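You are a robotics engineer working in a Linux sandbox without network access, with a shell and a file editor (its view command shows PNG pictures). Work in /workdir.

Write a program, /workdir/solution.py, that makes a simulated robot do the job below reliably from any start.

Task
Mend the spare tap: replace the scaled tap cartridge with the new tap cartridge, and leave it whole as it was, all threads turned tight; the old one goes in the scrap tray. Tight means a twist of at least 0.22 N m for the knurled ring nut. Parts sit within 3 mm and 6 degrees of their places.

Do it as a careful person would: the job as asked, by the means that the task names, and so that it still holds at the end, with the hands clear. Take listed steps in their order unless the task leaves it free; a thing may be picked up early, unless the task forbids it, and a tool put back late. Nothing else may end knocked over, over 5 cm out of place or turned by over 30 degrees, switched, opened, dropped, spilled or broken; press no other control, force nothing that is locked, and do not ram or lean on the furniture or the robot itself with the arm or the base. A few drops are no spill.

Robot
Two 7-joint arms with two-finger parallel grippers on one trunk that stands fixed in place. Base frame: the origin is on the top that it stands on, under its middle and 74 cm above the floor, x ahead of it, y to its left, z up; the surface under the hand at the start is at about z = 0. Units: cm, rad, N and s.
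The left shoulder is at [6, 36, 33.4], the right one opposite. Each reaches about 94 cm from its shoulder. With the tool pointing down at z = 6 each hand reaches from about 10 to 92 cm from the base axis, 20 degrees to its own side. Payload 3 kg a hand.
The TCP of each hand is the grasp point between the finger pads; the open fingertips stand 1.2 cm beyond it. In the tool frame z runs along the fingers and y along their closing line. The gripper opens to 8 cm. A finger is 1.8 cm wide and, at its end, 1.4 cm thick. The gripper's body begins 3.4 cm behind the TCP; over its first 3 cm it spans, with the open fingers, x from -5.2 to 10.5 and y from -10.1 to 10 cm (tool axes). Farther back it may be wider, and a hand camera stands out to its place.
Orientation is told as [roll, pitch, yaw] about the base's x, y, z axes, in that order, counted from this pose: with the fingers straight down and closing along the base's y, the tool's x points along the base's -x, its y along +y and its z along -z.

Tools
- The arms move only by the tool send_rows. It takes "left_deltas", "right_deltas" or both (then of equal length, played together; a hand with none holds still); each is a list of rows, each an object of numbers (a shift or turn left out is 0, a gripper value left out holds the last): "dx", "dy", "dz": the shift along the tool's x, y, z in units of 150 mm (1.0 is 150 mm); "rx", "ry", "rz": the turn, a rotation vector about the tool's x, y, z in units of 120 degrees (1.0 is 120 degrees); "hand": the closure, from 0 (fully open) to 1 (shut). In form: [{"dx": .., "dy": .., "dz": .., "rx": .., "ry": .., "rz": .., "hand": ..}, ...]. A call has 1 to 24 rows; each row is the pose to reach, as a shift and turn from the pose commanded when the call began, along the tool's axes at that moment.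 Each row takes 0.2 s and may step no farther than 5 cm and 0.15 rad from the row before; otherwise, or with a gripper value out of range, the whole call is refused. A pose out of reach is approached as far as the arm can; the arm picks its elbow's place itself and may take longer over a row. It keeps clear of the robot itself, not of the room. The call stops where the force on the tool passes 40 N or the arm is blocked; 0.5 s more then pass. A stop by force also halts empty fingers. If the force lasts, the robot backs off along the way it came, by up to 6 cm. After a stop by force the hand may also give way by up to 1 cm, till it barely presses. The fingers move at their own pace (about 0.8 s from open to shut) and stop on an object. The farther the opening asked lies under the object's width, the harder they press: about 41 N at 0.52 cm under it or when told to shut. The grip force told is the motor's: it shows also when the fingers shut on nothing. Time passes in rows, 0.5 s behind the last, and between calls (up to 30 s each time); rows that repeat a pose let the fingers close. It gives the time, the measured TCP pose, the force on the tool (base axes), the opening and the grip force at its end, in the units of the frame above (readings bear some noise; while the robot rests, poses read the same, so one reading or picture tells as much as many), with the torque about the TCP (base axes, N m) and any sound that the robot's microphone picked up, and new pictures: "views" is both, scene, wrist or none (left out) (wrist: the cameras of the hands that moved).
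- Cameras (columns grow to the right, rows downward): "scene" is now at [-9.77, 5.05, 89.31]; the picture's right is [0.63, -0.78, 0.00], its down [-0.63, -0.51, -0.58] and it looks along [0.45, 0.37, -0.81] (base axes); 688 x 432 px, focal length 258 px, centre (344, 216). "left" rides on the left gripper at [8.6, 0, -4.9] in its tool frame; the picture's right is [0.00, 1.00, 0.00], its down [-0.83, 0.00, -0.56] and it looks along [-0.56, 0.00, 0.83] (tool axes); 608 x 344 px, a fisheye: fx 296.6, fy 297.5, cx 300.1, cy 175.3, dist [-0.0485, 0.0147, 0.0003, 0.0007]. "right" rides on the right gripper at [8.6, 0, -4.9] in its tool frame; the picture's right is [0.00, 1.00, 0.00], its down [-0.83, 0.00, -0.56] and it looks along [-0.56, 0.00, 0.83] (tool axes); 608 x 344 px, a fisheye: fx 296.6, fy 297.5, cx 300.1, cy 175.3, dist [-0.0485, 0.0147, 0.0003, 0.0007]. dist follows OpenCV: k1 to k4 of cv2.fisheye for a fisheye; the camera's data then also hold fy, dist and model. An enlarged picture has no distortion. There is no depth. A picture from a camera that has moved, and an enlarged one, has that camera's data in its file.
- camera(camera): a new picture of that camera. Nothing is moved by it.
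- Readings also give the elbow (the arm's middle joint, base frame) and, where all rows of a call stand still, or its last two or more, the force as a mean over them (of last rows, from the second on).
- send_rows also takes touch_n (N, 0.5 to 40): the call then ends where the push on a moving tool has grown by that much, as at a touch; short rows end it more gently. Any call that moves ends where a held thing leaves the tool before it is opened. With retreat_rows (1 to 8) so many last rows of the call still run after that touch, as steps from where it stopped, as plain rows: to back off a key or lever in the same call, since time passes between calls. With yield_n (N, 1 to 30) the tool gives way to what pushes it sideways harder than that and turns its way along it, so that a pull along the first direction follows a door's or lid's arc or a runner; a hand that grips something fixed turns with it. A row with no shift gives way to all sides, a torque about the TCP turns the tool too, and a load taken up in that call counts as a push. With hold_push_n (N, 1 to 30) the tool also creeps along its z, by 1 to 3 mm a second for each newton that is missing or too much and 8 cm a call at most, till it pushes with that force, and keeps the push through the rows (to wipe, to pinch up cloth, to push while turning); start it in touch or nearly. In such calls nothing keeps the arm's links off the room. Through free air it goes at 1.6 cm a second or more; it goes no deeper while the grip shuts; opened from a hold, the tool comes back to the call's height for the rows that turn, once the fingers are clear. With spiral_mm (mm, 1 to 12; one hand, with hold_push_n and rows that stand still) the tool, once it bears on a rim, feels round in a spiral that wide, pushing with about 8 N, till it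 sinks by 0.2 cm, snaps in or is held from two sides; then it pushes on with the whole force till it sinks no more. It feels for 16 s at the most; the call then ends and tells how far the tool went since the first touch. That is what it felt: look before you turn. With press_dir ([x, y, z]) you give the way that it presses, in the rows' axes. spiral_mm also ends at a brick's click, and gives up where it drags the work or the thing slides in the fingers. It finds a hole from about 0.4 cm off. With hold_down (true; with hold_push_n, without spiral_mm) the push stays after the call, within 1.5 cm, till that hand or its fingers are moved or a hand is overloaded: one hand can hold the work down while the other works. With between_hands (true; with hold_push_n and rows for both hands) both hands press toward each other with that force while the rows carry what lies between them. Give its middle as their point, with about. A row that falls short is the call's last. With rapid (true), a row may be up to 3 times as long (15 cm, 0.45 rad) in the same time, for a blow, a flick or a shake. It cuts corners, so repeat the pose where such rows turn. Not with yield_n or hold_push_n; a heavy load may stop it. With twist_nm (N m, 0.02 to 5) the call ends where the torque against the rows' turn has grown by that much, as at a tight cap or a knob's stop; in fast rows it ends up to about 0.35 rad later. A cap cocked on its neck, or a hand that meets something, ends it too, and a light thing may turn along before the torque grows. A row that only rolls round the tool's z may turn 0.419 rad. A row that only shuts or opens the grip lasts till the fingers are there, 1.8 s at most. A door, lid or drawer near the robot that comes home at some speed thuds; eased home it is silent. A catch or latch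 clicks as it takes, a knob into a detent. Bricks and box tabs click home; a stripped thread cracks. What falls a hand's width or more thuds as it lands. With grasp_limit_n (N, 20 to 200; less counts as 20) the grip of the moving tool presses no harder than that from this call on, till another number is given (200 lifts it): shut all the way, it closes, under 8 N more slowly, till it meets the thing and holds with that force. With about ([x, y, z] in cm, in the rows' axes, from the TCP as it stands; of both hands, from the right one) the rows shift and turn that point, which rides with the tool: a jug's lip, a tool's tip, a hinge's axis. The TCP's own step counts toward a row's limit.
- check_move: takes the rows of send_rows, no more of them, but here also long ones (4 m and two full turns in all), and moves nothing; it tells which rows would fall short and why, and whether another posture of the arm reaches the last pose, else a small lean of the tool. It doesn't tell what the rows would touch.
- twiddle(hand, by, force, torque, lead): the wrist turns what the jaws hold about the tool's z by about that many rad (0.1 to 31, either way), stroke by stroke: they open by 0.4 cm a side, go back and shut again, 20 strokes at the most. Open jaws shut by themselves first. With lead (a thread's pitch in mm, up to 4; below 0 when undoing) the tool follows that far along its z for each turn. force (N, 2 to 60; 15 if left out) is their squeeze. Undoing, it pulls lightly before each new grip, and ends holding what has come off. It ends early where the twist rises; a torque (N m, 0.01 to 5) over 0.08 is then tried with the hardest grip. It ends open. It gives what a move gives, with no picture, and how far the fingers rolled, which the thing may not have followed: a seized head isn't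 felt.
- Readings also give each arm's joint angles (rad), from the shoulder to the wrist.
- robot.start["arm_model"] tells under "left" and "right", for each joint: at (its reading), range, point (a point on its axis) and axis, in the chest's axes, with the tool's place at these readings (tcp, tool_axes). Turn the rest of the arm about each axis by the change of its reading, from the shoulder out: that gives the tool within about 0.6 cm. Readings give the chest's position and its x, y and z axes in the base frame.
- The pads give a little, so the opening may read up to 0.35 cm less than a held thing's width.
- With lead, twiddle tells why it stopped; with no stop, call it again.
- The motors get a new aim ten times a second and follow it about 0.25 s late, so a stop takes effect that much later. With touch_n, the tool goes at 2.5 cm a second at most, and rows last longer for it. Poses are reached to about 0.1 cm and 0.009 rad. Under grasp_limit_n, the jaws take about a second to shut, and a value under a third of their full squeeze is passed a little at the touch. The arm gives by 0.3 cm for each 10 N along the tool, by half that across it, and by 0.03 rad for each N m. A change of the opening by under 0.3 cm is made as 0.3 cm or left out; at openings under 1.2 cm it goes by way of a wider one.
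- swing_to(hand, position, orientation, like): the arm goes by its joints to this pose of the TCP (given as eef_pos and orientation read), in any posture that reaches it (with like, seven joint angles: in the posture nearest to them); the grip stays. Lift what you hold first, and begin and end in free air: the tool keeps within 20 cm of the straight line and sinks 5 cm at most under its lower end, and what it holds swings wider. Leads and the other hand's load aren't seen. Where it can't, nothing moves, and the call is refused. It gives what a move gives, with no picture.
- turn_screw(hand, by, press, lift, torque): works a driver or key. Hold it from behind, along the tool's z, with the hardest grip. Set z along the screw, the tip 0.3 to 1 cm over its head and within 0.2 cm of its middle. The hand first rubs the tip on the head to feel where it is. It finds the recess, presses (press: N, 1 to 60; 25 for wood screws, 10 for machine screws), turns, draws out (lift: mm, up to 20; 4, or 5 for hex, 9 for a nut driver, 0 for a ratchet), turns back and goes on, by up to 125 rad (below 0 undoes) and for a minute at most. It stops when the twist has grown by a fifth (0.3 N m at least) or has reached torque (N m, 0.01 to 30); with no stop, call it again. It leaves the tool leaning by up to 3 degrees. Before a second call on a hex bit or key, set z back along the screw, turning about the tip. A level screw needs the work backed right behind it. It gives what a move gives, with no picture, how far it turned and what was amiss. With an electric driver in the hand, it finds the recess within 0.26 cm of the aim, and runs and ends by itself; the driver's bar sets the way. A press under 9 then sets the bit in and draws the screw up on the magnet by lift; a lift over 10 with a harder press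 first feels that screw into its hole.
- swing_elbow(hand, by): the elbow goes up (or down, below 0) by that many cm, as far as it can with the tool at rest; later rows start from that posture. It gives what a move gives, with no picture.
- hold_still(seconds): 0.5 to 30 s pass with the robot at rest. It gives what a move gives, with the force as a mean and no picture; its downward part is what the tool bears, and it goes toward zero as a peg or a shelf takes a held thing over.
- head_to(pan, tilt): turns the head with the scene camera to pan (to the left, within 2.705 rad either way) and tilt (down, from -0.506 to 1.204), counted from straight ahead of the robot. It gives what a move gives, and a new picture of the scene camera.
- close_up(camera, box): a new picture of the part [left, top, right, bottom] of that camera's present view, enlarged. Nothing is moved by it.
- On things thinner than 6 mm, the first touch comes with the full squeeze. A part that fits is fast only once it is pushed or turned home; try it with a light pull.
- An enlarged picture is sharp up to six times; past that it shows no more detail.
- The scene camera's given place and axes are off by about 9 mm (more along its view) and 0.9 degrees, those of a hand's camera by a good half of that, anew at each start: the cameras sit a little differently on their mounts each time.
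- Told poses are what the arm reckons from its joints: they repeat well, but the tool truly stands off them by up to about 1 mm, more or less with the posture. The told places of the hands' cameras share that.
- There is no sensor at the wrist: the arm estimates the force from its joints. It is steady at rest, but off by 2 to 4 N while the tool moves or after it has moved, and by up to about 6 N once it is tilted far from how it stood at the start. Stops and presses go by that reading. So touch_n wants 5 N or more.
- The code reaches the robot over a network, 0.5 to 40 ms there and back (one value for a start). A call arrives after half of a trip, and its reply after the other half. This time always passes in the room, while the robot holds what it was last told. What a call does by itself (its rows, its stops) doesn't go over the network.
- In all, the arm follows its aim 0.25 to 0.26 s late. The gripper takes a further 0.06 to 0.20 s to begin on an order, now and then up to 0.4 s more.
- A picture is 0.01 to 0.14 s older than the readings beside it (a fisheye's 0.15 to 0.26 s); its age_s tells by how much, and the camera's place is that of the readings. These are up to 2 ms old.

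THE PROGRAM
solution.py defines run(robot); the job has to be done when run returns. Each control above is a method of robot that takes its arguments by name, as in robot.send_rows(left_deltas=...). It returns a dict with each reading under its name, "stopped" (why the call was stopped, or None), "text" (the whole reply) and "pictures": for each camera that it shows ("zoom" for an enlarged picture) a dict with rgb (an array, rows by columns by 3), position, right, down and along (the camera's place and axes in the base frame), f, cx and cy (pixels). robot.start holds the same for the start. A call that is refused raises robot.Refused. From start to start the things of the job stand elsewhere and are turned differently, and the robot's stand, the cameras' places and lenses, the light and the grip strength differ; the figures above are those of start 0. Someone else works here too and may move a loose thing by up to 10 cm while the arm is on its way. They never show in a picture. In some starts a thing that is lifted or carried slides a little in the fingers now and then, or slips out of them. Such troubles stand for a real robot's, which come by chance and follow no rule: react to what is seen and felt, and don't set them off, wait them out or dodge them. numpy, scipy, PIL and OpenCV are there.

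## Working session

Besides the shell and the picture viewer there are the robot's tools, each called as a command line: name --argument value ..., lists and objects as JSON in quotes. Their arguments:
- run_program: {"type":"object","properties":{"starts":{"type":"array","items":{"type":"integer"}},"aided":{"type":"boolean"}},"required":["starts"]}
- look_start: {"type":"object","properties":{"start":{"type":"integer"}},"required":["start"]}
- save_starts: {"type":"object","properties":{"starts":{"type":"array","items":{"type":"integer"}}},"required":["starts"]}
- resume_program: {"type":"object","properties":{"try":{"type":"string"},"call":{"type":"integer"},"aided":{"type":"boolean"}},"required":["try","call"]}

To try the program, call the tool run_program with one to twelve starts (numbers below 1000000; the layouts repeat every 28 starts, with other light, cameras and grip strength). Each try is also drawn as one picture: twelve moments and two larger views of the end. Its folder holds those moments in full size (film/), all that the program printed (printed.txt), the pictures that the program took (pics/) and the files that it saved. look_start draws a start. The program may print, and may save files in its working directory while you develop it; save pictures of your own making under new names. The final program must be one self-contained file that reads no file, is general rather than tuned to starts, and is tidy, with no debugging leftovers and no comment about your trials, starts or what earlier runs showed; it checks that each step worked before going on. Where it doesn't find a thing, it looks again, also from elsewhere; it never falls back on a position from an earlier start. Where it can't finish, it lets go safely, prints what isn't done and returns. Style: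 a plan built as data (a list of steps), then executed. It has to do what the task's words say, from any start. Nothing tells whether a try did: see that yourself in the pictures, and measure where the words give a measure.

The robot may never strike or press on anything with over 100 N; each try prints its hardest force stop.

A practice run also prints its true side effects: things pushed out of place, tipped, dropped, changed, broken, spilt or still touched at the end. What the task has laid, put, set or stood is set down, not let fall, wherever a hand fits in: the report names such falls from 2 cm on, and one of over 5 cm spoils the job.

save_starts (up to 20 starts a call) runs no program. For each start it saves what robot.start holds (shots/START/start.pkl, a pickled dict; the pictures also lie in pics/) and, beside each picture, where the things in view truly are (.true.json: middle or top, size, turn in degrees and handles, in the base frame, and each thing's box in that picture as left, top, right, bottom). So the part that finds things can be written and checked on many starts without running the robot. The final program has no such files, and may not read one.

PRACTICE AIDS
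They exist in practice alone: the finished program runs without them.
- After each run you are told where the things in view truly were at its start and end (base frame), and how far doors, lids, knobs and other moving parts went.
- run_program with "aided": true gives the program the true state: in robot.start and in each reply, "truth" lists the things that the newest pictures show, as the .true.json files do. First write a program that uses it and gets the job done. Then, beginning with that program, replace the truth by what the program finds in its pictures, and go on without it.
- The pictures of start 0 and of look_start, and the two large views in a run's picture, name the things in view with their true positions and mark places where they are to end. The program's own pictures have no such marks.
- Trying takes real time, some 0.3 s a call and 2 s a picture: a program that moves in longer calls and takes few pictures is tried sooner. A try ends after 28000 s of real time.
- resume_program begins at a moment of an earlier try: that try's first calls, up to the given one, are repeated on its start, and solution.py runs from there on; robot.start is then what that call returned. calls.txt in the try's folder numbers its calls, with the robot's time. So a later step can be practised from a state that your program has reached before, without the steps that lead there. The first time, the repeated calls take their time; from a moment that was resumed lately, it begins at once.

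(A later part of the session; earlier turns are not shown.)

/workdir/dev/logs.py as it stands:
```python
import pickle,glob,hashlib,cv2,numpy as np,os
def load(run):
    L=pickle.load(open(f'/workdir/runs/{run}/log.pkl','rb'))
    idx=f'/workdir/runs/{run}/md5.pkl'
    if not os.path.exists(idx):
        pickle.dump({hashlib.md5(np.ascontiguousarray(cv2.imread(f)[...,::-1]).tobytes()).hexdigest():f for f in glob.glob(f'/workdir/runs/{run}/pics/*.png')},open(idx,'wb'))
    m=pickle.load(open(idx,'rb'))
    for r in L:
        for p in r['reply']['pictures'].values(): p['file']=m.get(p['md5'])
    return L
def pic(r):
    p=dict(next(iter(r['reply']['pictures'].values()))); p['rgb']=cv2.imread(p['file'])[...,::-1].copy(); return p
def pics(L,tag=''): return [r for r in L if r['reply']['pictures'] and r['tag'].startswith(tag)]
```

```bash
cd /workdir; cat src/g_job.py
```

```text
# ---------------------------------------------------------------- what is known of the table

class Room:
    def __init__(self, hands):
        self.tap = self.tray = self.plan = self.bare = None
        self.mounted = [OLD, NUT, DOME, HANDLE]
        self.loose = {}                                 # the poses of the parts that are about on the table
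        self.lost = {}                                  # where parts that have to be searched for were last
        self.fixtures = [Block(pose((*hand.shoulder, 0)), (0, 0), 9.0, 30.0) for hand in hands]
        self.fixtures.append(Block(pose((-5, 0, 0)), (0, 0), 10.0, 30.0))           # the head's post

    def places(self):
        return {**{part: self.tap @ part.seat for part in self.mounted}, **self.loose}

    def solids(self, without=None):
        """The (shape, pose) of all that may hide a part."""
        return ([(shape, self.tap) for shape in (BODY, BASE, SPOUT)]
                + [(part.shape, frame) for part, frame in self.places().items() if part is not without])

    def stack(self):
        """The top of the tap, as it stands now."""
        return Group([(BODY, np.eye(4))] + [(part.shape, part.seat) for part in self.mounted], [(SPOUT, self.tap)])

    def obstacles(self, without=None, tray=True):
        tap = [Block(self.tap, BASE_HALF, 0, 2.1), Block(self.tap, (1.1, 6.8), 0, 0.9),
               Block(self.tap, (0, 0), 2.4, 11.2), Heap(carry(self.tap, SPOUT.creases[0]), 0.25)]
        parts = [Heap(carry(frame, part.points), 0.25) for part, frame in self.places().items() if part is not without]
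        if tray and self.tray is not None:
            parts += [Block(self.tray @ pose((*side * axis * TRAY_HALF, 0)), (1 - axis) * TRAY_HALF, 0.3, 2.3)
                      for axis in np.eye(2) for side in (1, -1)]
        return tap + self.fixtures + parts

    def in_tray(self, points, margin=0.0):
        return self.tray is not None and Block(self.tray, TRAY_HALF, 0, 0).beside(points) < -margin

    def ground(self, points):
        """The height of what a part would rest on."""
        return np.where(Block(self.tap, BASE_HALF, 0, 0).beside(points) < 0, 2.0, TRAY_FLOOR * self.in_tray(points))

    def chart(self, triples):
        """Note what else stands about, and where the table is bare."""
        points = np.concatenate([relief(triple) for triple in triples])
        known = np.any([(thing.beside(points) < 2.0) & (points[:, 2] < thing.top + 3) for thing in self.obstacles()], 0)
        if not known.all():
            self.fixtures.append(Heap(points[~known], 0.5))
        self.plan = Plan(place_of(self.tap), 36, 0.5)
        busy = [self.plan.of(view, blur(np.abs(view.detail), 1.5)) + 1 - self.plan.of(view, view.clear)
                for triple in triples for view in triple]
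        bare = (np.min(busy, 0) < 0.018) & np.logical_not(self.in_tray(self.plan.points))
        self.bare = cv2.distanceTransform(np.uint8(bare), cv2.DIST_L2, 5) * self.plan.cell

    def way(self, hand, *goals):
        """The lowest way through goals that keeps the hand and its load clear of everything."""
        obstacles, points, way = self.obstacles(), hand.points(), []
        for start, goal in zip((hand.aim, *goals), goals):
            low, high = sorted((place_of(start)[2], place_of(goal)[2]))
            for level in np.arange(low, max(high, 44) + 1.5, 1.5):
                up, over = (raised(end, max(level - place_of(end)[2], 0)) for end in (start, goal))
                poses = [up] + hand.route([over], 2.0, 0.2, start=up)
                if all(clearance(obstacles, carry(frame, points)) > 1.8 for frame in poses):
                    break
            way += [frame for frame, end in ((up, start), (over, goal)) if level > place_of(end)[2]] + [goal]
        return way


# ---------------------------------------------------------------- getting about

class Mover:
    REST = {'left': pose((30, 66, 50)), 'right': pose((50, -10, 42), 0.4)}
    OPEN = {'left': (38, 42, 26), 'right': (36, 6, 26)}         # where a hand can turn without meeting the other arm
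    UPRIGHT = (0, 0, 0, 2.0, 0, 1.3, 0)                         # the usual posture of an arm
    TUCKED = (0.42, -0.97, -0.78, 2.12, -0.63, 1.78, -0.3)      # the left arm, with its shoulder out of the way
    HOVER = 8.0

    def __init__(self, robot):
        self.link = Link(robot)
        self.hands = self.right, self.left = Hand(self.link, 'right'), Hand(self.link, 'left')
        self.room = Room(self.hands)
        self.setbacks = 0                               # in the present step
        self.dice = np.random.default_rng(0)

    def other(self, hand):
        return self.left if hand is self.right else self.right

    def ranked(self, options):
        """Options (cost, ...) with the cheapest first; after a setback the order is shaken, to try something else."""
        return sorted(options, key=lambda option: option[0] + self.dice.normal(0, 0.3 * self.setbacks))

    def find_way(self, hand, goal, *further):
        """A way to a goal that the arm can follow, and go on from through further poses; or None."""
        if hand.suits(goal, *further):
            for goals in ([goal], [pose(self.OPEN[hand.side], yaw_of(goal)), goal]):
                way = self.room.way(hand, *goals)
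                if hand.reaches(*way, *further):
                    return way
        return None

    def travel(self, hand, goal):
        if hand.folded:
            hand.rise_to(36)
            hand.swing(self.REST[hand.side], self.UPRIGHT)
        hand.raise_elbow()
        way = self.find_way(hand, goal)
        if way is None:
            raise Setback(f'the {hand.side} hand finds no way')
        hand.move(*way)

    def withdraw(self, hand):
        rest = self.REST[hand.side]
        if apart(hand.aim, rest) > 1:
            self.travel(hand, rest)
            if hand is self.left:
                hand.swing(rest, self.TUCKED)

    def vantages(self, hand, point, distance):
        """Move the hand's camera to one place after another from which it looks at a point."""
        taken = []
        while True:
            obstacles, options = self.room.obstacles(), []
            for yaw, pitch in grid(ALL_ROUND, (0.0, 0.3)):
                goal = pose(point, yaw) @ pitched(pitch)
                goal = goal @ pose(-carry(hand.camera, distance * UP))
                fresh = all(abs(wrap(yaw - other)) > 1.2 for other in taken)
                if fresh and hand.suits(goal) and clearance(obstacles, carry(goal, hand.points())) > 2:
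                    options.append((0.3 * hand.turn_to(goal) + abs(pitch - 0.2), goal))
            goal = next((goal for _, goal in self.ranked(options)[:10] if self.find_way(hand, goal)), None)
            if goal is None:
                return
            self.travel(hand, goal)
            taken.append(yaw_of(goal))
            yield goal


# ---------------------------------------------------------------- looking

class Looker(Mover):
    def survey(self):
        """Find the tap, the tray, the new cartridge and all that is in the way."""
        room, hand = self.room, self.right
        for each in self.hands:
            each.open()
            each.rise_to(43)
        self.left.swing(self.REST['left'], self.TUCKED)
        triples = [self.overview(24, 7, 0, 0.3)]
        for station in ((24, 27, 0, 0.3), (33, 20, 0.5, 0.5), (20, 18, 0, 0.1)):
            triples.append(self.overview(*station))
            if self.find_tap(triples[-2][:2] + triples[-1]):
                break
        else:
            raise Setback('the tap was not found')
        self.calibrate_on_dots()
        triples.append(self.overview(32, 44, 4.1, 0.55))
        views = [view for triple in triples for view in triple]
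        for view in views:
            view.frame = view.told @ hand.mount
        room.tray = find_tray(views, place_of(room.tap), 35)
        found = best_fit(fit_part(views[::2], NEW, guess, RESTING, room.solids())
                         for guess in guess_part(views[::2], room, NEW, place_of(room.tap), 36, NEW.rests[:1]))
        if found is not None:
            room.loose[NEW] = found
        room.chart(triples)
        if room.tray is None:
            self.search_tray(hand, place_of(room.tap), 35)
        if found is None:
            room.lost[NEW] = place_of(room.tap)
            self.search(NEW)

    def overview(self, x, y, yaw, pitch):
        """Three views from high up, a few cm apart."""
        hand, views = self.right, []
        for dx, dy in ((0, -6.5), (5, -3), (0, 0)):
            eye = pose((x + dx, y + dy, 46), yaw) @ pitched(pitch)
            hand.raise_elbow()
            hand.move(eye @ pose(-place_of(hand.camera)))
            views.append(hand.view())
        return views[::-1]

    def find_tap(self, views):
        plan = Plan((36, 22, 0), 28, 0.5)
        column = Shape([(0, 2), (2.35, 2), (2.35, 13), (1.9, 13.4)] + [(radius, 13.4 + z) for radius, z in HUB])
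        for _, foot in plan.peaks(scan(views, column, np.eye(4), plan, 0.3), 3, 5):
            top = foot + carry(HANDLE.seat, DOTS.mean(0))
            dots = find_dots(self.right.zoom(top, 6), top, 3)
            if dots is not None:
                self.room.tap = pose_from_dots(*dots) @ inv(HANDLE.seat)
                return True
        return False

    def calibrate_on_dots(self):
        """Learn how the right camera sits, from the handle's dots seen from several sides."""
        room, hand = self.room, self.right
        dots = carry(room.tap @ HANDLE.seat, DOTS)
        top, views, sightings = dots.mean(0), [], []
        for aside, height, yaw in ((0, 12, 0), (-3, 5, 0), (0, 6, PI / 2), (-3, 5, PI), (0, 12, PI),
                                   (0, 8, 2.4), (-3, 12, PI / 2), (0, 8, 0.8), (0, 8, -0.5)):
            hand.move(pose(top + [0, aside, height], yaw))
            views.append(hand.zoom(top, 0.7 * height))
            seen = find_dots(views[-1], top, 3)
            if seen is not None:
                sightings.append((views[-1], views[-1].project(seen)))
            if len(sightings) == 5:
                break
        hand.mount, dots, misfit = solve_mount(sightings, dots)
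        if len(sightings) < 4 or misfit > 0.05:
            raise Setback("the handle's dots were not seen well from all sides")
        hand.calibrated = True
        for view in views:
            view.frame = view.told @ hand.mount
        room.tap = pose_from_dots(*dots) @ inv(HANDLE.seat)
        whole = Group([(BASE, np.eye(4)), (BODY, np.eye(4)), (DOME.shape, DOME.seat)],
                      [(SPOUT, room.tap), (HANDLE.shape, room.tap @ HANDLE.seat)])
        room.tap = refine(views, whole, room.tap, (0.3, 0.3, 0, 0, 0, 0.05))[0]
        hand.move(pose(top + 13 * UP, yaw_of(hand.aim)))

    def calibrate_on_tap(self, hand):
        """Learn how a camera sits, from its view of the tap, whose place is known."""
        room = self.room
        whole = Group(room.stack().members + [(BASE, np.eye(4))], [(SPOUT, room.tap)])
        for _ in self.vantages(hand, carry(room.tap, 9 * UP), 23):
            view = hand.zoom(carry(room.tap, 9 * UP), 9)
            plan = Plan(place_of(room.tap), 2, 0.2)
            foot = plan.points.reshape(-1, 3)[scan([view], whole, pose(yaw=yaw_of(room.tap)), plan, 0.2).argmax()]
            seen, score = refine([view], whole, pose(foot, yaw_of(room.tap)), (0.6, 0.6, 0.9, 0.009, 0.009, 0.009),
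                                 view.frame, reach=0.45)
            if score > SEEN:
                hand.mount, hand.calibrated = inv(view.told) @ room.tap @ inv(seen) @ view.frame, True
                return
        raise Setback(f'the {hand.side} camera did not find the tap')

    def engage(self, hand):
        """Give the table to one hand."""
        self.withdraw(self.other(hand))
        if not hand.calibrated:
            self.calibrate_on_tap(hand)

    def sight_tap(self, hand):
        """Renew the tap's axis from where the hand is."""
        room = self.room
        view = hand.zoom(carry(room.tap, 13 * UP), 3.8)
        frame, score = refine([view], room.stack(), room.tap, (0.15, 0.15, 0, 0, 0, 0), reach=0.15)
        if score > SEEN and apart(frame, room.tap) < 0.3:
            room.tap = frame

    def sight_part(self, hand, part):
        """The pose of a loose part, seen from where the hand is; None if it is no longer near its place."""
        room, known = self.room, self.room.loose[part]
        middle = carry(known, part.middle)
        views, solids = [hand.zoom(middle, 6.5 if part.keyed else 4.5)], room.solids(part)
        rest = pose(-middle * [1, 1, 0] - room.ground(middle) * UP) @ known
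        guesses = [known] + guess_part(views, room, part, middle, 2.5, [rest])
        return best_fit(fit_part(views, part, guess, RESTING, solids) for guess in guesses)

    def locate(self, hand, part):
        """Renew a loose part's pose, by a search if need be."""
        room, frame = self.room, self.sight_part(hand, part)
        if frame is None:
            room.lost[part] = place_of(room.loose.pop(part))
            self.search(part)
        else:
            room.loose[part] = frame

    def search(self, part):
        """Look for a lost part from several sides, near its last place at first and then farther off."""
        room, hand = self.room, self.right
        self.engage(hand)
        for shift in ((0, 0), (-14, 0), (0, -18), (0, 18), (-14, -18), (-14, 18), (14, 0)):
            centre = room.lost[part] * [1, 1, 0] + [*shift, 0]
            views = [hand.zoom(centre + 4 * UP, 17) for _ in islice(self.vantages(hand, centre + 4 * UP, 31), 3)]
            frame = self.find_fallen(views, part, centre) if len(views) > 1 else None
            if frame is not None:
                room.loose[part] = frame
                del room.lost[part]
                return
        raise Failure(f'the {part.name} was not found')

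    def find_fallen(self, views, part, centre):
        """A part may stand, lie, be upside down, or have dropped onto the tap."""
        room = self.room
        guesses = guess_part(views, room, part, centre, 13, part.rests)[:10]
        if part is not OLD or NEW not in room.mounted:
            guesses += [raised(room.tap, height) for height in np.arange(part.seat[2, 3], TAP_TOP + 0.4, 0.7)]
        frame = best_fit(fit_part(views, part, guess, FALLEN, room.solids(part)) for guess in guesses)
        if frame is not None and tilt_of(frame) < 0.12 and abs(frame[2, 3] - room.ground(place_of(frame))) < 0.35:
            frame = pose((*place_of(frame)[:2], room.ground(place_of(frame))), yaw_of(frame))
        return frame

    def search_tray(self, hand, centre, reach):
        views = []
        for _ in self.vantages(hand, centre * [1, 1, 0], 32):
            views.append(hand.view())
            tray = find_tray(views, centre, reach)
            if tray is not None:
                self.room.tray = tray
                return
        raise Failure('the scrap tray was not found')
< truncated lines 298-446 >
        raise Setback(f'the {part.name} could not be taken squarely')

    def choose_meeting(self, giver, taker):
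        """The giver's pose and the taker's grasp for passing a part, with the hands leaning toward each other."""
        options = []
        for grasp in giver.part.partners(giver.grasp):
            other = giver.load @ grasp.frame
            across = Rotation.align_vectors([(0, taker.sense, 0)], [other[:3, 2] - UP])[0].as_matrix()
            for roll in ALL_ROUND:
                frame = pose(self.MEETING)
                frame[:3, :3] = rotation([0, roll, 0]) @ across
                goals = {giver: frame, taker: frame @ other}
                if all(tilt_of(goal) < 1.65 and hand.suits(goal) for hand, goal in goals.items()):
                    strain = sum(2 * tilt_of(goal) - min(hand.wrist_room(goal), 2) for hand, goal in goals.items())
                    options.append((0.5 * grasp.cost + strain, goals, grasp))
        for _, goals, grasp in self.ranked(options)[:12]:
            if all(hand.reaches(*self.room.way(hand, self.standby(hand, goal)), backed(goal, self.HOVER), goal)
                   for hand, goal in goals.items()):
                return goals[giver], grasp
        raise Misheld(f'the {giver.part.name} cannot be passed to the other hand')

    def standby(self, hand, goal):
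        return pose(self.MEETING + [0, 20 * hand.sense, 0], yaw_of(goal))

    def hand_over(self, giver):
        """Turn a fallen part upright by passing it to the other hand, which is given back."""
        part, taker = giver.part, self.other(giver)
        meeting, grasp = self.choose_meeting(giver, taker)
        self.travel(giver, self.standby(giver, meeting))
        taker.open(grasp.width + 1.4)
        self.travel(taker, self.standby(taker, meeting @ giver.load @ grasp.frame))
        giver.move(meeting)
        giver.settle(meeting)
        self.sight_load(giver)
        goal = giver.pose @ giver.load @ grasp.frame
        taker.move(backed(goal, self.HOVER))
        taker.settle(backed(goal, self.HOVER))
        taker.move(goal, step=0.5, touch_n=10)
        taker.width = grasp.width
        taker.shut(20)
        if not taker.grips():
            raise Setback(f'the {taker.side} fingers missed the {part.name}')
        giver.open(giver.gap + 1.4)
        taker.holds(part, inv(grasp.frame))
        taker.shut()
        for hand in (giver, taker):
            hand.move(backed(hand.aim, self.HOVER), step=1.0)
            hand.move(self.standby(hand, hand.aim))
        self.withdraw(giver)
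        self.sight_load(taker)
        return taker

    def choose_spot(self, hand, taker):
        """A pose on the bare table for the held part, with room all round, where the taker reaches it."""
        room, part = self.room, hand.part
        obstacles = room.obstacles() + [Block(room.tray, (0, 0), 3.0, 8.8)]
        cells, bare = room.plan.points[::3, ::3].reshape(-1, 3), room.bare[::3, ::3].ravel()
        handy = (bare > 2.2) & (cells[:, 0] > 12.5) & (cells[:, 0] < place_of(room.tap)[0] + 5)
        cells, bare = cells[handy], bare[handy]
        free = np.min([thing.beside(cells) - (5 if thing.top > 5 else 0) for thing in obstacles], 0)
        stretch = np.array([[each.arm_at(pose(cell))[0] for each in (hand, taker)] for cell in cells])
        costs = (0.12 * norm(cells - place_of(room.tap), axis=1) - 0.8 * np.minimum(free, 6) - np.minimum(bare, 3.5)
                 + 40 * np.maximum(np.abs(stretch - 0.68) - 0.2, 0).max(1) + 0.4 * np.maximum(16 - cells[:, 0], 0))
        points, checks = hand.points(2.0), 0
        for _, cell in self.ranked(zip(costs, cells))[:200]:
            options = []
            for yaw in ALL_ROUND:
                spot = pose(cell, yaw)
                goal = spot @ inv(hand.load)
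                if hand.suits(goal) and hand.wrist_room(goal) > 0.7:
                    foot = min(thing.beside(carry(spot, part.points)).min() for thing in obstacles)
                    space = min(clearance(obstacles, carry(goal, points)), foot)
                    if space > 1.2:
                        options.append((0.25 * hand.turn_to(goal) - space - 0.2 * min(foot, 6), spot, goal))
            for _, spot, goal in self.ranked(options)[:2]:
                if self.find_way(hand, raised(goal, 3), goal, backed(goal, self.HOVER)):
                    return spot
                checks += 1
            if checks > 24:
                break
        raise Setback(f'there is no room for the {part.name}')

    def set_down(self, hand, spot):
        """Lower the held part until it stands, let go, and see where it is."""
        part = hand.part
        self.sight_load(hand)
        goal = spot @ inv(hand.load)
        hand.move(raised(goal, 0.6), step=1.0, touch_n=8)
        for _ in range(2):
            touched = hand.feel(raised(goal, -0.6), 6, 0.12)
            over = place_of(hand.pose)[2] - place_of(goal)[2]
            if over < 0.3:
                break
        if not touched or over > 0.45:
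            raise Setback(f'the {part.name} did not come to stand')
        self.room.loose[part] = pose((*place_of(hand.pose @ hand.load)[:2], place_of(spot)[2]), yaw_of(spot))
        hand.open(hand.gap + 2.0)
        hand.move(backed(hand.aim, self.HOVER), step=2.0)
        self.locate(hand, part)

    def set_aside(self, hand, taker):
        self.sight_load(hand)
        if not hand.part.stands_with(hand.grasp):
            hand = self.hand_over(hand)
        spot = self.choose_spot(hand, taker)
        self.travel(hand, raised(spot @ inv(hand.load), 3))
        self.set_down(hand, spot)

    def let_go(self, hand):
        """Lower whatever the hand holds onto the bare table, however it lies in the fingers."""
        part = hand.part
        hand.load = pose(-UP * part.height)
        spot = self.choose_spot(hand, self.right)
        self.travel(hand, raised(spot @ inv(hand.load), 3))
        hand.feel(raised(hand.aim, 1.0 - place_of(hand.aim)[2]), 6, 0.2)
        self.room.lost[part] = place_of(spot)
        hand.open(hand.gap + 2.0)
        hand.move(raised(hand.aim, 10), step=2.0)


# ---------------------------------------------------------------- the job

class Job(Handler):
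    def take_off(self, part):
        if part in self.room.mounted:
            self.hold(self.right, part)
        for hand in self.hands:
            if hand.part:
                self.set_aside(hand, self.right)
        if part in self.room.lost:
            self.search(part)
        if apart(self.room.loose[part], self.room.tap) < 8 or tilt_of(self.room.loose[part]) > 0.1:
            self.hold(self.right, part)
            self.set_aside(self.right, self.right)

    def scrap(self, part):
        room = self.room
        for hand in self.hands:
            self.hold(hand, part)
            self.sight_load(hand)
            spot = self.reach_tray(hand)
            if spot is not None:
                self.set_down(hand, spot)
                if room.in_tray(carry(room.loose[part], part.middle), 1.5):
                    return
        raise Setback(f'the {part.name} is not in the tray')

    def choose_tray_spot(self, hand):
        room, options = self.room, []
        obstacles, points = room.obstacles(), hand.points(2.0)
        for x, y, yaw in grid(span(3.4, 1.7), span(1.7, 1.7), ALL_ROUND):
            spot = room.tray @ pose((x, y, TRAY_FLOOR), yaw)
            goal = spot @ inv(hand.load)
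            if hand.suits(goal):
                space = clearance(obstacles, carry(goal, points))
                if space > 0.6:
                    options.append((0.3 * np.hypot(x, 2 * y) + 0.15 * hand.turn_to(goal) - min(space, 2), spot, goal))
        return next((spot for _, spot, goal in self.ranked(options)[:16]
                     if self.find_way(hand, raised(goal, 4), goal, backed(goal, self.HOVER))), None)

    def reach_tray(self, hand):
        """Carry the held part to a spot over the tray, wherever that now is. None if the hand cannot get there."""
        room = self.room
        for _ in range(4):
            spot, before = self.choose_tray_spot(hand), room.tray
            if spot is None:
                return None
            self.travel(hand, raised(spot @ inv(hand.load), 4))
            tray = find_tray([hand.view()], place_of(before), 12)
            if tray is not None and apart(tray, before) < 0.8:
                return spot
            self.search_tray(hand, place_of(before), 14)
        raise Setback('the tray does not stay in one place')

    def mount(self, part):
        room, hand = self.room, self.right
        self.hold(hand, part)
        self.sight_load(hand)
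        seat = raised(part.seat, THREAD if part is NUT else 0)
        if not part.keyed:
            wrist = hand.stroke[0] if part is NUT else np.clip(hand.wrist, -2.5, 1)
            seat = seat @ pose(yaw=hand.sense * (wrist - hand.wrist_at(room.tap @ seat @ inv(hand.load))))
        entry = part.seat[2, 3] + part.entry - seat[2, 3]
        self.travel(hand, raised(room.tap @ seat @ inv(hand.load), entry + 2.0))
        self.sight_load(hand)
        self.sight_tap(hand)
        goal = room.tap @ seat @ inv(hand.load)
        hand.move(raised(goal, entry + 0.4), step=1.0)
        hand.settle(raised(goal, entry + 0.4))
        self.link.heard = ''
        self.insert(hand, goal)
        if part is DOME:
            self.snap_home(hand)
        if part is NUT:
            self.screw_home(hand)
        else:
            room.mounted.append(part)
        hand.open(hand.width + 2.0)
        hand.move(raised(hand.aim, 7.0), step=2.0)
        self.check_seat(hand, part)

    def insert(self, hand, goal):
        """Lower a part into its place; where it catches, feel round for the way in."""
        for _ in range(3):
            hand.feel(raised(goal, -0.4), 6, 0.25)
            if place_of(hand.pose)[2] - place_of(goal)[2] > 0.3:
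                hand.press(8, spiral_mm=3)
            if place_of(hand.pose)[2] - place_of(goal)[2] < 0.3:
                return
            goal = pose((*place_of(hand.pose)[:2], place_of(goal)[2]), yaw_of(goal), lean_of(goal))
        raise Setback(f'the {hand.part.name} does not go into its place')

    def snap_home(self, hand):
        for force, options in ((22, {}), (30, {}), (30, {'spiral_mm': 1.5})):
            hand.press(force, **options)
            if 'snap' in self.link.heard:
                return
        raise Setback(f'the {hand.part.name} does not snap on')

    def screw_home(self, hand):
        """Start the nut under a light push, run it down, and tighten it."""
        low, high = hand.stroke
        turned = high - hand.wrist
        hand.roll(-turned, step=0.3, hold_push_n=6)
        self.room.mounted.append(NUT)
        for _ in range(9):
            rise = max(THREAD - PITCH * turned / (2 * PI), 0)
            self.regrip_nut(hand, rise, low, 27)
            stiff = hand.roll(low - high, -min(PITCH * (high - low) / (2 * PI), rise), twist_nm=0.35)['stopped']
            turned += hand.wrist - low
            if (stiff and turned > 15 or turned > 22) and self.tighten(hand) > TIGHT:
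                return
        raise Setback('the ring nut does not come tight')

    def tighten(self, hand):
        """Turn on in small steps, in which the pads slip over a tight nut's knurl. Gives the twist that it bore."""
        self.regrip_nut(hand, 0, -2.0, 32)
        twists, gaps = [hand.read('wrist_torque')[2]], []
        for _ in range(10):
            hand.roll(-0.08)
            twists.append(hand.read('wrist_torque')[2])
            gaps.append(hand.gap)
        hand.open(hand.width + 2.0)
        idle = (twists[0] + hand.read('wrist_torque')[2]) / 2
        return np.sort(twists)[-3:].mean() - idle if np.ptp(gaps) > 0.05 else 0.0

    def check_seat(self, hand, part):
        """See that a part sits level and at its height on the tap."""
        room = self.room
        seat = room.tap @ part.seat
        view = hand.zoom(carry(seat, UP * (part.height - 1.5)), 4.0)
        frame, score = refine([view], part.among(room.solids(part)), seat, part.limit((0.02, 0.02, 0.3, 0.03, 0.03, 0.05)))
        off = inv(seat) @ frame
        if score < SEEN or norm(place_of(off)) > 0.28 or tilt_of(off) > 0.08 or abs(yaw_of(off)) > 0.08:
            raise Setback(f'the {part.name} is not on its seat')

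    def clear_away(self):
        for hand in self.hands:
            self.withdraw(hand)

    def come_free(self, misheld):
        """After a setback: back off, and take note of a part that fell or has to be put down."""
        for hand in sorted(self.hands, key=lambda each: each.part is not None):
            self.link.call('hold_still', seconds=1.0)
            hand.aim = hand.pose
            if hand.part and hand.gap < 0.25:
                self.room.lost[hand.part] = place_of(hand.pose)
                hand.part = None
            if hand.part is None:
                hand.open(min(max(hand.gap, hand.width + 1.4), 8))
            else:
                misheld, hand.width = misheld or not hand.grips(), hand.gap
            if place_of(hand.aim)[2] < 24 or tilt_of(hand.aim) > 0.6:
                hand.feel(backed(hand.aim, 6), 25, 1.0)
            if hand.part and misheld:
                self.let_go(hand)

    def attempt(self, step):
        trouble = None
        for self.setbacks in range(6):
            try:
                if trouble:
                    self.come_free(isinstance(trouble, Misheld))
                return step.action(self, *step.parts)
            except Setback as setback:
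                print(f'{step.title}: {setback}')
                trouble = setback
        raise Failure('it went wrong too often')

    def give_up(self):
        """Leave nothing in the fingers, and the hands clear."""
        for action in (lambda: self.come_free(True), self.clear_away):
            with suppress(Setback):
                if self.room.bare is not None:
                    action()


Step = namedtuple('Step', 'title action parts', defaults=[()])

PLAN = [
    Step('look the table over', Job.survey),
    Step('take the handle off', Job.take_off, [HANDLE]),
    Step('take the dome cover off', Job.take_off, [DOME]),
    Step('unscrew the ring nut', Job.take_off, [NUT]),
    Step('put the scaled cartridge in the scrap tray', Job.scrap, [OLD]),
    Step('put the new cartridge in', Job.mount, [NEW]),
    Step('screw the ring nut on tight', Job.mount, [NUT]),
    Step('press the dome cover on', Job.mount, [DOME]),
    Step('put the handle on', Job.mount, [HANDLE]),
    Step('take the hands away', Job.clear_away),
]


def run(robot):
    job = Job(robot)
    for number, step in enumerate(PLAN):
        try:
            job.attempt(step)
        except Failure as failure:
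            job.give_up()
            print(f'Stopped: {failure}. Not done: ' + '; '.join(rest.title for rest in PLAN[number:]))
            return
    print('The tap is mended.')
```

```bash
cd /workdir; sed -n 215,385p src/g_job.py
```

```text
        hand.move(pose(top + 13 * UP, yaw_of(hand.aim)))

    def calibrate_on_tap(self, hand):
        """Learn how a camera sits, from its view of the tap, whose place is known."""
        room = self.room
        whole = Group(room.stack().members + [(BASE, np.eye(4))], [(SPOUT, room.tap)])
        for _ in self.vantages(hand, carry(room.tap, 9 * UP), 23):
            view = hand.zoom(carry(room.tap, 9 * UP), 9)
            plan = Plan(place_of(room.tap), 2, 0.2)
            foot = plan.points.reshape(-1, 3)[scan([view], whole, pose(yaw=yaw_of(room.tap)), plan, 0.2).argmax()]
            seen, score = refine([view], whole, pose(foot, yaw_of(room.tap)), (0.6, 0.6, 0.9, 0.009, 0.009, 0.009),
                                 view.frame, reach=0.45)
            if score > SEEN:
                hand.mount, hand.calibrated = inv(view.told) @ room.tap @ inv(seen) @ view.frame, True
                return
        raise Setback(f'the {hand.side} camera did not find the tap')

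    def engage(self, hand):
        """Give the table to one hand."""
        self.withdraw(self.other(hand))
        if not hand.calibrated:
            self.calibrate_on_tap(hand)

    def sight_tap(self, hand):
        """Renew the tap's axis from where the hand is."""
        room = self.room
        view = hand.zoom(carry(room.tap, 13 * UP), 3.8)
        frame, score = refine([view], room.stack(), room.tap, (0.15, 0.15, 0, 0, 0, 0), reach=0.15)
        if score > SEEN and apart(frame, room.tap) < 0.3:
            room.tap = frame

    def sight_part(self, hand, part):
        """The pose of a loose part, seen from where the hand is; None if it is no longer near its place."""
        room, known = self.room, self.room.loose[part]
        middle = carry(known, part.middle)
        views, solids = [hand.zoom(middle, 6.5 if part.keyed else 4.5)], room.solids(part)
        rest = pose(-middle * [1, 1, 0] - room.ground(middle) * UP) @ known
        guesses = [known] + guess_part(views, room, part, middle, 2.5, [rest])
        return best_fit(fit_part(views, part, guess, RESTING, solids) for guess in guesses)

    def locate(self, hand, part):
        """Renew a loose part's pose, by a search if need be."""
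        room, frame = self.room, self.sight_part(hand, part)
        if frame is None:
            room.lost[part] = place_of(room.loose.pop(part))
            self.search(part)
        else:
            room.loose[part] = frame

    def search(self, part):
        """Look for a lost part from several sides, near its last place at first and then farther off."""
        room, hand = self.room, self.right
        self.engage(hand)
        for shift in ((0, 0), (-14, 0), (0, -18), (0, 18), (-14, -18), (-14, 18), (14, 0)):
            centre = room.lost[part] * [1, 1, 0] + [*shift, 0]
            views = [hand.zoom(centre + 4 * UP, 17) for _ in islice(self.vantages(hand, centre + 4 * UP, 31), 3)]
            frame = self.find_fallen(views, part, centre) if len(views) > 1 else None
            if frame is not None:
                room.loose[part] = frame
                del room.lost[part]
                return
        raise Failure(f'the {part.name} was not found')

    def find_fallen(self, views, part, centre):
        """A part may stand, lie, be upside down, or have dropped onto the tap."""
        room = self.room
        guesses = guess_part(views, room, part, centre, 13, part.rests)[:10]
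        if part is not OLD or NEW not in room.mounted:
            guesses += [raised(room.tap, height) for height in np.arange(part.seat[2, 3], TAP_TOP + 0.4, 0.7)]
        frame = best_fit(fit_part(views, part, guess, FALLEN, room.solids(part)) for guess in guesses)
        if frame is not None and tilt_of(frame) < 0.12 and abs(frame[2, 3] - room.ground(place_of(frame))) < 0.35:
            frame = pose((*place_of(frame)[:2], room.ground(place_of(frame))), yaw_of(frame))
        return frame

    def search_tray(self, hand, centre, reach):
        views = []
        for _ in self.vantages(hand, centre * [1, 1, 0], 32):
            views.append(hand.view())
            tray = find_tray(views, centre, reach)
            if tray is not None:
                self.room.tray = tray
                return
        raise Failure('the scrap tray was not found')

    def sight_load(self, hand):
        """Renew the pose of a part in the fingers, where it may have slid."""
        part, frame = hand.part, hand.pose
        view = hand.zoom(carry(frame @ hand.load, UP * part.height / 2), 4.2)
        view.screens = view.screens[:1]
        down, freedom = -frame[2, :3] * [1, 0, 1], (0.12, 0.1, 0.2, 0.01, 0.02, 0.02 * part.keyed)
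        slid = [pose(by * down) for by in (0, 0.4, 0.8, 1.2, 1.6, -0.4)]
        askew = [pose((x, 0, z), lean=(0, pitch)) for x, z, pitch in grid(span(0.6, 0.6), (0, -0.6, -1.2), span(0.2, 0.2))]
        for changes in (slid, askew):
            seen = best_fit(refine([view], part.shape, frame @ change @ hand.gripped, freedom, frame)[::-1]
                            for change in changes)
            if seen is not None:
                hand.load = inv(frame) @ seen
                return
        raise Misheld(f'the {part.name} does not sit in the fingers as it should')


# ---------------------------------------------------------------- picking up and setting down

class Handler(Looker):
    MEETING = np.array([36.0, 10.0, 38.0])              # where one hand passes a part to the other

    def choose_grasp(self, hand, part, square):
        """The best grasp within the hand's reach, or None. A square one is fit for mounting."""
        room, options = self.room, []
        frame, obstacles = room.places()[part], room.fixtures if part in room.mounted else room.obstacles(part)
        for grasp in part.square_grasps() if square else part.grasps(frame[2, :3], span(0.75, 0.25)):
            goal, points = frame @ grasp.frame, hand_points(grasp.width + 1.6)
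            if tilt_of(goal) > 0.8 or not hand.suits(goal) or carry(goal, points)[:, 2].min() < 0.2 + room.ground(place_of(goal)):
                continue
            if square and part.keyed and not hand.suits(room.tap @ part.seat @ grasp.frame):
                continue
            space = min(clearance(obstacles, carry(backed(goal, by), points)) for by in (0, 2, 4))
            if space > 0.2:
                options.append((grasp.cost + 0.15 * hand.turn_to(goal) - min(space, 2), grasp))
        useful = (grasp for _, grasp in self.ranked(options) if part.stands_with(grasp) or any(part.partners(grasp)))
        for grasp in islice(useful, 12):
            goal = frame @ grasp.frame
            if self.find_way(hand, backed(goal, self.HOVER), goal, raised(goal, 5)):
                return grasp
        return None

    def approach(self, hand, part, square):
        """Hover over a part, following it if it is moved. Gives the grasp, or None if this hand has none."""
        room = self.room
        for _ in range(4):
            self.engage(hand)
            grasp, frame = self.choose_grasp(hand, part, square), room.places()[part]
            if grasp is None:
                return None
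            self.travel(hand, backed(frame @ grasp.frame, self.HOVER))
            there = hand.aim
            if part in room.mounted:
                self.sight_tap(hand)
            else:
                self.locate(hand, part)
            change = inv(frame) @ room.places()[part]
            if hand.aim is there and norm(place_of(change)) < 0.5 and tilt_of(change) < 0.15:
                if not part.keyed:
                    return grasp._replace(frame=pose(yaw=-yaw_of(change)) @ grasp.frame)
                if abs(yaw_of(change)) < 0.15:
                    return grasp
        raise Setback(f'the {part.name} does not stay in one place')

    def pick(self, hand, part, square):
        """Grip a part and lift it. False if this hand has no grasp for it."""
        room = self.room
        grasp = self.approach(hand, part, square)
        if grasp is None:
            return False
        frame = room.places()[part]
        goal = frame @ grasp.frame
        hand.width = grasp.width
        hand.open(grasp.width + 1.6)
        hand.settle(backed(goal, self.HOVER))
        hand.move(backed(goal, 2.6), step=1.0, touch_n=9)
        if part in room.loose:
            seen = self.sight_part(hand, part)
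            if seen is None or apart(seen, frame) > 1.0:
                raise Setback(f'the {part.name} has been moved')
            shift = pose(place_of(seen) - place_of(frame))
            frame, goal = shift @ frame, shift @ goal
        hand.settle(backed(goal, 2.6))
        hand.move(goal, step=0.4, touch_n=9)
        hand.shut()
        if not hand.grips():
            raise Setback(f'the fingers missed the {part.name}')
```

```bash
cd /workdir; cat dev/env.py dev/hook.py dev/mk.sh dev/ed.py; cat dev/ev.py; ls dev; ls runs | tail -30
```

```text
import sys, pickle, numpy as np, cv2
sys.path.insert(0,'/workdir/dev')
from logs import *; from mont import mont
_src=''.join(open(f'/workdir/src/{f}.py').read() for f in 'a_base c_view d_room e_parts b_hand f_find g_job'.split())
exec(compile(_src,'solution','exec'))
np.set_printoptions(precision=2,suppress=True,linewidth=200)
PARTS={p.name:p for p in (HANDLE,DOME,NUT,NEW,OLD)}
def evs(run): return pickle.load(open(f'/workdir/runs/{run}/ev.pkl','rb'))
def view_of(r,state=None,load=True):
    st=(state or r['state'])['hands'][r['args']['camera']]; own=r['state']['hands'][r['args']['camera']] if r['state'] else st
    sc=[(finger_shape(own['gap']),own['pose'])]
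    if own['part'] and load: sc.append((PARTS[own['part']].shape,own['pose']@own['load']))
    return View(pic(r),st['mount'],sc,st['cast'])
def room_of(st):
    class H: shoulder=None
    hs=[H(),H()]; hs[0].shoulder=np.array([6,-36.]); hs[1].shoulder=np.array([6,36.])
    room=Room(hs); room.tap=st['tap']; room.tray=st['tray']; room.loose={PARTS[n]:f for n,f in st['loose'].items()}; room.mounted=[PARTS[n] for n in st['mounted']]
    return room
def draw(view,items,crop=None,gain=None,up=1):
    gain=gain or max(1,min(3,110/max(view.rgb.mean(),1)))
    im=np.clip(view.rgb[...,::-1]*float(gain),0,255).astype(np.uint8).copy()
    if up>1: im=cv2.resize(im,None,fx=up,fy=up,interpolation=cv2.INTER_CUBIC)
    allp=[]
    for (shape,frame),col in zip(items,[(0,255,0),(255,0,255),(0,255,255),(255,255,0)]*5):
        px=(view.project(carry(frame,shape.outline(view,frame)[0]))+0.5)*up-0.5; allp.append(px)
        for u,v in px: cv2.circle(im,(int(round(u*16)),int(round(v*16))),14,col,-1,cv2.LINE_AA,4)
    if crop and allp and len(np.concatenate(allp)):
        px=np.concatenate(allp); c=(px.min(0)+px.max(0))/2; h=(px.max(0)-px.min(0)).max()/2*1.15+10
        im=cv2.getRectSubPix(im,(int(2*h),int(2*h)),tuple(map(float,c))); im=cv2.resize(im,(crop,crop),interpolation=cv2.INTER_AREA)
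    return cv2.rotate(im,cv2.ROTATE_180)
def sheet(path,ims,S=320,labels=None):
    out=[]
    for i,im in enumerate(ims):
        k=S/max(im.shape[:2]); im=cv2.resize(im,None,fx=k,fy=k,interpolation=cv2.INTER_AREA); c=np.zeros((S,S,3),np.uint8); c[:im.shape[0],:im.shape[1]]=im[:S,:S]
        if labels: cv2.putText(c,labels[i],(3,13),0,0.42,(0,255,255),1)
        out.append(c)
    W=max(1,min(len(out),1300//S))
    while len(out)%W: out.append(out[0]*0)
    cv2.imwrite(path,np.vstack([np.hstack(out[i:i+W]) for i in range(0,len(out),W)]))
class Fake:
    class Refused(Exception): pass
    def __init__(self,start): self.start=start
    def check_move(self,**k): return dict(text='every row is in reach')
def job_at(run,n):
    L=load(run); layout=int(run.split('start')[1])%28
    job=Job(Fake(pickle.load(open(f'/workdir/shots/{layout}/start.pkl','rb'))))
    k=n-1
    while 'left_eef_pos' not in L[k]['reply']: k-=1
    job.link.reading=L[k]['reply']; st=L[min(n,len(L)-1)]['state']; room=job.room
    room.tap=st['tap']; room.tray=st['tray']; room.loose={PARTS[n]:f for n,f in st['loose'].items()}; room.mounted=[PARTS[n] for n in st['mounted']]
    R=pickle.load(open(f'/workdir/runs/{run}/room.pkl','rb')); room.bare=R['bare']; room.plan=Plan(place_of(room.tap),36,0.5)
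    if R['pts'] is not None: room.fixtures.append(Heap(R['pts'],0.5))
    for h in job.hands:
        s=st['hands'][h.side]; h.aim=h.pose; h.mount=s['mount']; h.part=s['part'] and PARTS[s['part']]; h.load=s['load']; h.width=s['gap']
    return job


# ======== development hooks
import pickle, hashlib, traceback, time, functools
LOG, EV, T0, STACK, CUR = [], [], time.time(), [], {}
np.set_printoptions(precision=2, suppress=True, linewidth=200)
_call = Link.call
def _logged(self, name, **a):
    r = _call(self, name, **a)
    rec = {k: v for k, v in r.items() if k != 'pictures'}
    rec['pictures'] = {k: dict({a_: b for a_, b in p.items() if a_ != 'rgb'}, md5=hashlib.md5(np.ascontiguousarray(p['rgb']).tobytes()).hexdigest()) for k, p in (r.get('pictures') or {}).items()}
    LOG.append(dict(n=len(LOG) + 1, name=name, args=a, tag='/'.join(STACK), reply=rec, real=time.time() - T0, state=_state()))
    return r
Link.call = _logged
def _state():
    j = CUR.get('job')
    if j is None or not hasattr(j, 'room'): return None
    return dict(tap=j.room.tap, tray=j.room.tray, loose={p.name: f for p, f in j.room.loose.items()}, mounted=[p.name for p in j.room.mounted], lost={p.name: f for p, f in j.room.lost.items()},
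                hands={h.side: dict(aim=h.aim, pose=h.pose, gap=h.gap, mount=h.mount, cast=h.cast, part=h.part and h.part.name, load=h.load) for h in j.hands})
def _wrap(name):
    f = getattr(Job, name)
    @functools.wraps(f)
    def g(self, *a, **k):
        CUR['job'] = self; STACK.append(name + ''.join(':' + (x.name if isinstance(x, Part) else x.side) for x in a if isinstance(x, (Part, Hand)))); n0 = len(LOG); f0 = len(FITS); t = time.process_time(); err = None
        res = None
        try:
            res = f(self, *a, **k); return res
        except Exception as e: err = repr(e); raise
        finally:
            EV.append(dict(name=STACK[-1], path='/'.join(STACK), n0=n0, n=len(LOG), cpu=time.process_time() - t, err=err, state=_state(), clock=self.right.link.reading['clock'], res=res if isinstance(res, (float, bool, np.ndarray)) else None, fits=FITS[f0:])); STACK.pop()
    setattr(Job, name, g)
FITS = []
_refine = refine
def refine(*a, **k):
    r = _refine(*a, **k); FITS.append(round(float(r[1]), 2)); return r
for _n in [n for c in Job.__mro__[:-1] for n, f in vars(c).items() if callable(f) and n not in ('__init__', 'ranked', 'find_way', 'vantages', 'other', 'standby', 'attempt')]: _wrap(_n)
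PLAN = [s._replace(action=getattr(Job, s.action.__name__)) for s in PLAN]
_run = run
def run(robot):
    try: _run(robot)
    except Exception: print(traceback.format_exc()[-600:])
    print('real', round(time.time() - T0))
    pickle.dump(LOG, open('log.pkl', 'wb')); pickle.dump(EV, open('ev.pkl', 'wb'))
    j = CUR['job']; pickle.dump(dict(bare=j.room.bare, pts=j.room.fixtures[-1].tree.data if len(j.room.fixtures) > 3 else None), open('room.pkl', 'wb'))
cd /workdir; cat src/a_base.py src/c_view.py src/d_room.py src/e_parts.py src/b_hand.py src/f_find.py src/g_job.py > solution.py
[ "$1" = final ] || cat dev/hook.py >> solution.py
python3 -c "exec(open('solution.py').read())"
def sub(path,*pairs):
    path='/workdir/src/'+path+'.py'; s=open(path).read()
    for a,b in zip(pairs[::2],pairs[1::2]):
        assert s.count(a)==1,(s.count(a),a)
        s=s.replace(a,b)
    open(path,'w').write(s)
def between(path,a,b,new):
    path='/workdir/src/'+path+'.py'; s=open(path).read()
    assert s.count(a)==1,(s.count(a),a)
    i=s.index(a); j=s.index(b,i+len(a)) if b else len(s)
    open(path,'w').write(s[:i]+new+s[j:])
import sys, pickle, numpy as np
np.set_printoptions(precision=2, suppress=True, linewidth=200)
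run = sys.argv[1]; depth = int(sys.argv[2]) if len(sys.argv) > 2 else 2
ev = pickle.load(open(f'/workdir/runs/{run}/ev.pkl', 'rb'))
for e in sorted(ev, key=lambda e: (e['n0'], e['path'].count('/'))):
    if e['path'].count('/') < depth:
        print('  ' * e['path'].count('/') + e['name'], f"{e['n0']+1}-{e['n']} t={e['clock']:.0f} cpu={e['cpu']:.1f}", (max(e['fits']) if e['fits'] else ''), e['err'] or '')
aided1.py
cal.py
cal2.py
chart.py
collect.py
e1.py
ed.py
elb.py
env.py
err.py
ev.py
geo.py
geo2.py
geo3.py
hook.py
kin.py
lg.py
lib0.py
logs.py
mk.sh
mont.py
show.py
slide.py
t_dots.py
t_fit.py
t_fit2.py
t_load.py
t_look.py
t_new.py
t_sight.py
t_sp.py
t_sur.py
t_sur2.py
t_sur3.py
tr.py
tune.py
vis.py
023_start1
023_start10
023_start14
023_start16
023_start3
023_start4
023_start5
023_start6
023_start7
023_start8
023_start9
024_start0
025_start1
025_start11
025_start13
025_start15
025_start5
025_start6
025_start7
025_start8
026_start11
026_start13
026_start15
026_start18
026_start19
026_start20
026_start21
026_start23
026_start6
026_start8
```

```bash
cd /workdir; sed -n 385,450p src/g_job.py; cat dev/chart.py
```

```text
            raise Setback(f'the fingers missed the {part.name}')
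        if part in room.mounted:
            self.lift_off(hand, part)
        else:
            del room.loose[part]
            hand.holds(part, inv(hand.pose) @ frame)
            hand.move(raised(hand.aim, 2.0), step=1.0, touch_n=20)
        return True

    def lift_off(self, hand, part):
        """Draw a gripped part off the tap."""
        room = self.room
        rise = self.unscrew(hand) if part is NUT else 0.0
        hand.holds(part, pose(-UP * part.grips[0].height, yaw_of(inv(hand.aim) @ room.tap @ part.seat)))
        if hand.feel(raised(hand.aim, 0.8), 32, 0.2):
            hand.part = None
            raise Setback(f'the {part.name} does not come off')
        room.mounted.remove(part)
        hand.move(raised(hand.aim, part.entry - rise), step=1.0, touch_n=20)

    def regrip_nut(self, hand, rise, wrist, force):
        """Open, turn the wrist back to this angle and take the nut again, square on the tap's axis."""
        hand.open(hand.width + 1.4)
        hand.roll(hand.sense * (wrist - hand.wrist))
        hand.settle(pose(carry(self.room.tap @ NUT.seat, UP * (NUT.grips[0].height + rise)), yaw_of(hand.aim)))
        hand.shut(force)
        if not hand.grips():
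            raise Setback('the fingers missed the ring nut')

    def unscrew(self, hand):
        """Turn the nut until a light pull lifts it; gives how high it then is over its seat."""
        low, high = hand.stroke
        rise = 0.0
        for _ in range(9):
            self.regrip_nut(hand, rise, high, 200)
            start = hand.aim
            if rise > THREAD - 0.01:
                if not hand.feel(raised(start, 0.7), 12, 0.15):
                    return rise + 0.7
                hand.move(start)
            gain = min(PITCH * (high - low) / (2 * PI), THREAD - rise)
            if hand.roll(high - low, gain)['short']:
                raise Setback('the ring nut does not turn')
            rise += gain
        raise Setback('the ring nut does not come off')

    def hold(self, hand, part):
        """Get a part square into one hand; if it is ill placed for that, first stand it in a better place."""
        room = self.room
        for _ in range(3):
            if part in room.lost:
                self.search(part)
            holder = next((each for each in self.hands if each.part is part), None)
            if holder is None and self.pick(hand, part, True):
                return
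            if holder is None and part in room.loose:
                if tilt_of(room.loose[part]) > 0.3 and not self.left.calibrated:
                    self.engage(self.left)
                holder = next((each for each in self.hands if self.pick(each, part, False)), None)
            if holder is None:
                raise Setback(f'no hand can get at the {part.name}')
            self.set_aside(holder, hand)
        raise Setback(f'the {part.name} could not be taken squarely')

    def choose_meeting(self, giver, taker):
        """The giver's pose and the taker's grasp for passing a part, with the hands leaning toward each other."""
import sys, pickle, numpy as np, cv2
sys.path.insert(0,'/workdir/dev')
from logs import *; from mont import mont
exec(open('/workdir/solution.py').read().split('# ======== development hooks')[0])
ims=[]
for run in sys.argv[2:]:
    R=pickle.load(open(f'/workdir/runs/{run}/room.pkl','rb')); ev=pickle.load(open(f'/workdir/runs/{run}/ev.pkl','rb'))
    st=[e for e in ev if e['name']=='survey'][-1]['state']
    S=8
    def px(p): return (int((62-p[1])*S), int((72-p[0])*S))
    im=np.full((80*S,80*S,3),60,np.uint8)
    plan=Plan(place_of(st['tap']),36,0.5)
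    for p,b in zip(plan.points.reshape(-1,3),R['bare'].ravel()):
        u,v=px(p); c=int(min(b,5)*30+80) if b>0 else 0
        cv2.rectangle(im,(u-2,v-2),(u+2,v+2),(c,c,c),-1)
    if R['pts'] is not None:
        P=R['pts'][np.argsort(R['pts'][:,2])]
        col=cv2.applyColorMap(np.uint8(np.clip(P[:,2]*10,0,255))[:,None],cv2.COLORMAP_JET)[:,0]
        for p,c in zip(P,col): cv2.circle(im,px(p),2,tuple(map(int,c)),-1)
    cv2.circle(im,px(place_of(st['tap'])),int(2.4*S),(255,0,255),2)
    cv2.polylines(im,[np.array([px(p) for p in carry(st['tray'],[(6.75,5,0),(-6.75,5,0),(-6.75,-5,0),(6.75,-5,0)])])],True,(0,0,255),2)
    seen=set()
    for e in ev:
        for n,f in (e['state'] or {}).get('loose',{}).items():
            k=(n,round(f[0,3]/3),round(f[1,3]/3))
            if k in seen: continue
            seen.add(k); cv2.circle(im,px(place_of(f)),int(2*S),(0,255,0),2); cv2.putText(im,n[:4],px(place_of(f)),0,0.5,(0,255,255),1)
    for x in range(0,71,10): cv2.putText(im,str(x),(2,px((x,0))[1]),0,0.4,(255,255,0),1)
    for y in range(-10,61,10): cv2.putText(im,str(y),(px((0,y))[0],80*S-4),0,0.4,(255,255,0),1)
    cv2.putText(im,run,(40,20),0,0.6,(0,255,255),2)
    ims.append(im)
while len(ims)%2: ims.append(ims[0]*0)
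cv2.imwrite(sys.argv[1],np.vstack([np.hstack(ims[i:i+2]) for i in range(0,len(ims),2)]))
```

```bash
cd /workdir; python3 dev/chart.py /tmp/c.png 026_start18 026_start23 026_start15 026_start6 026_start19 026_start20 && echo ok; for s in 18 23 19 6; do cat runs/026_start$s/printed.txt; done
```

```text
ok
take the handle off: there is no room for the handle
take the handle off: there is no room for the handle
take the handle off: there is no room for the handle
take the handle off: there is no room for the handle
take the handle off: there is no room for the handle
take the handle off: there is no room for the handle
Stopped: it went wrong too often. Not done: take the handle off; take the dome cover off; unscrew the ring nut; put the scaled cartridge in the scrap tray; put the new cartridge in; screw the ring nut on tight; press the dome cover on; put the handle on; take the hands away
real 203
take the dome cover off: there is no room for the dome cover
take the dome cover off: there is no room for the dome cover
take the dome cover off: there is no room for the dome cover
take the dome cover off: there is no room for the dome cover
take the dome cover off: there is no room for the dome cover
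take the dome cover off: there is no room for the dome cover
Stopped: it went wrong too often. Not done: take the dome cover off; unscrew the ring nut; put the scaled cartridge in the scrap tray; put the new cartridge in; screw the ring nut on tight; press the dome cover on; put the handle on; take the hands away
real 233
put the new cartridge in: the new cartridge left the fingers
put the new cartridge in: the new cartridge cannot be passed to the other hand
put the new cartridge in: no hand can get at the new cartridge
put the new cartridge in: no hand can get at the new cartridge
put the new cartridge in: no hand can get at the new cartridge
put the new cartridge in: no hand can get at the new cartridge
Stopped: it went wrong too often. Not done: put the new cartridge in; screw the ring nut on tight; press the dome cover on; put the handle on; take the hands away
real 518
put the new cartridge in: no hand can get at the new cartridge
put the new cartridge in: no hand can get at the new cartridge
put the new cartridge in: no hand can get at the new cartridge
put the new cartridge in: no hand can get at the new cartridge
put the new cartridge in: no hand can get at the new cartridge
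put the new cartridge in: no hand can get at the new cartridge
Stopped: it went wrong too often. Not done: put the new cartridge in; screw the ring nut on tight; press the dome cover on; put the handle on; take the hands away
real 342
```

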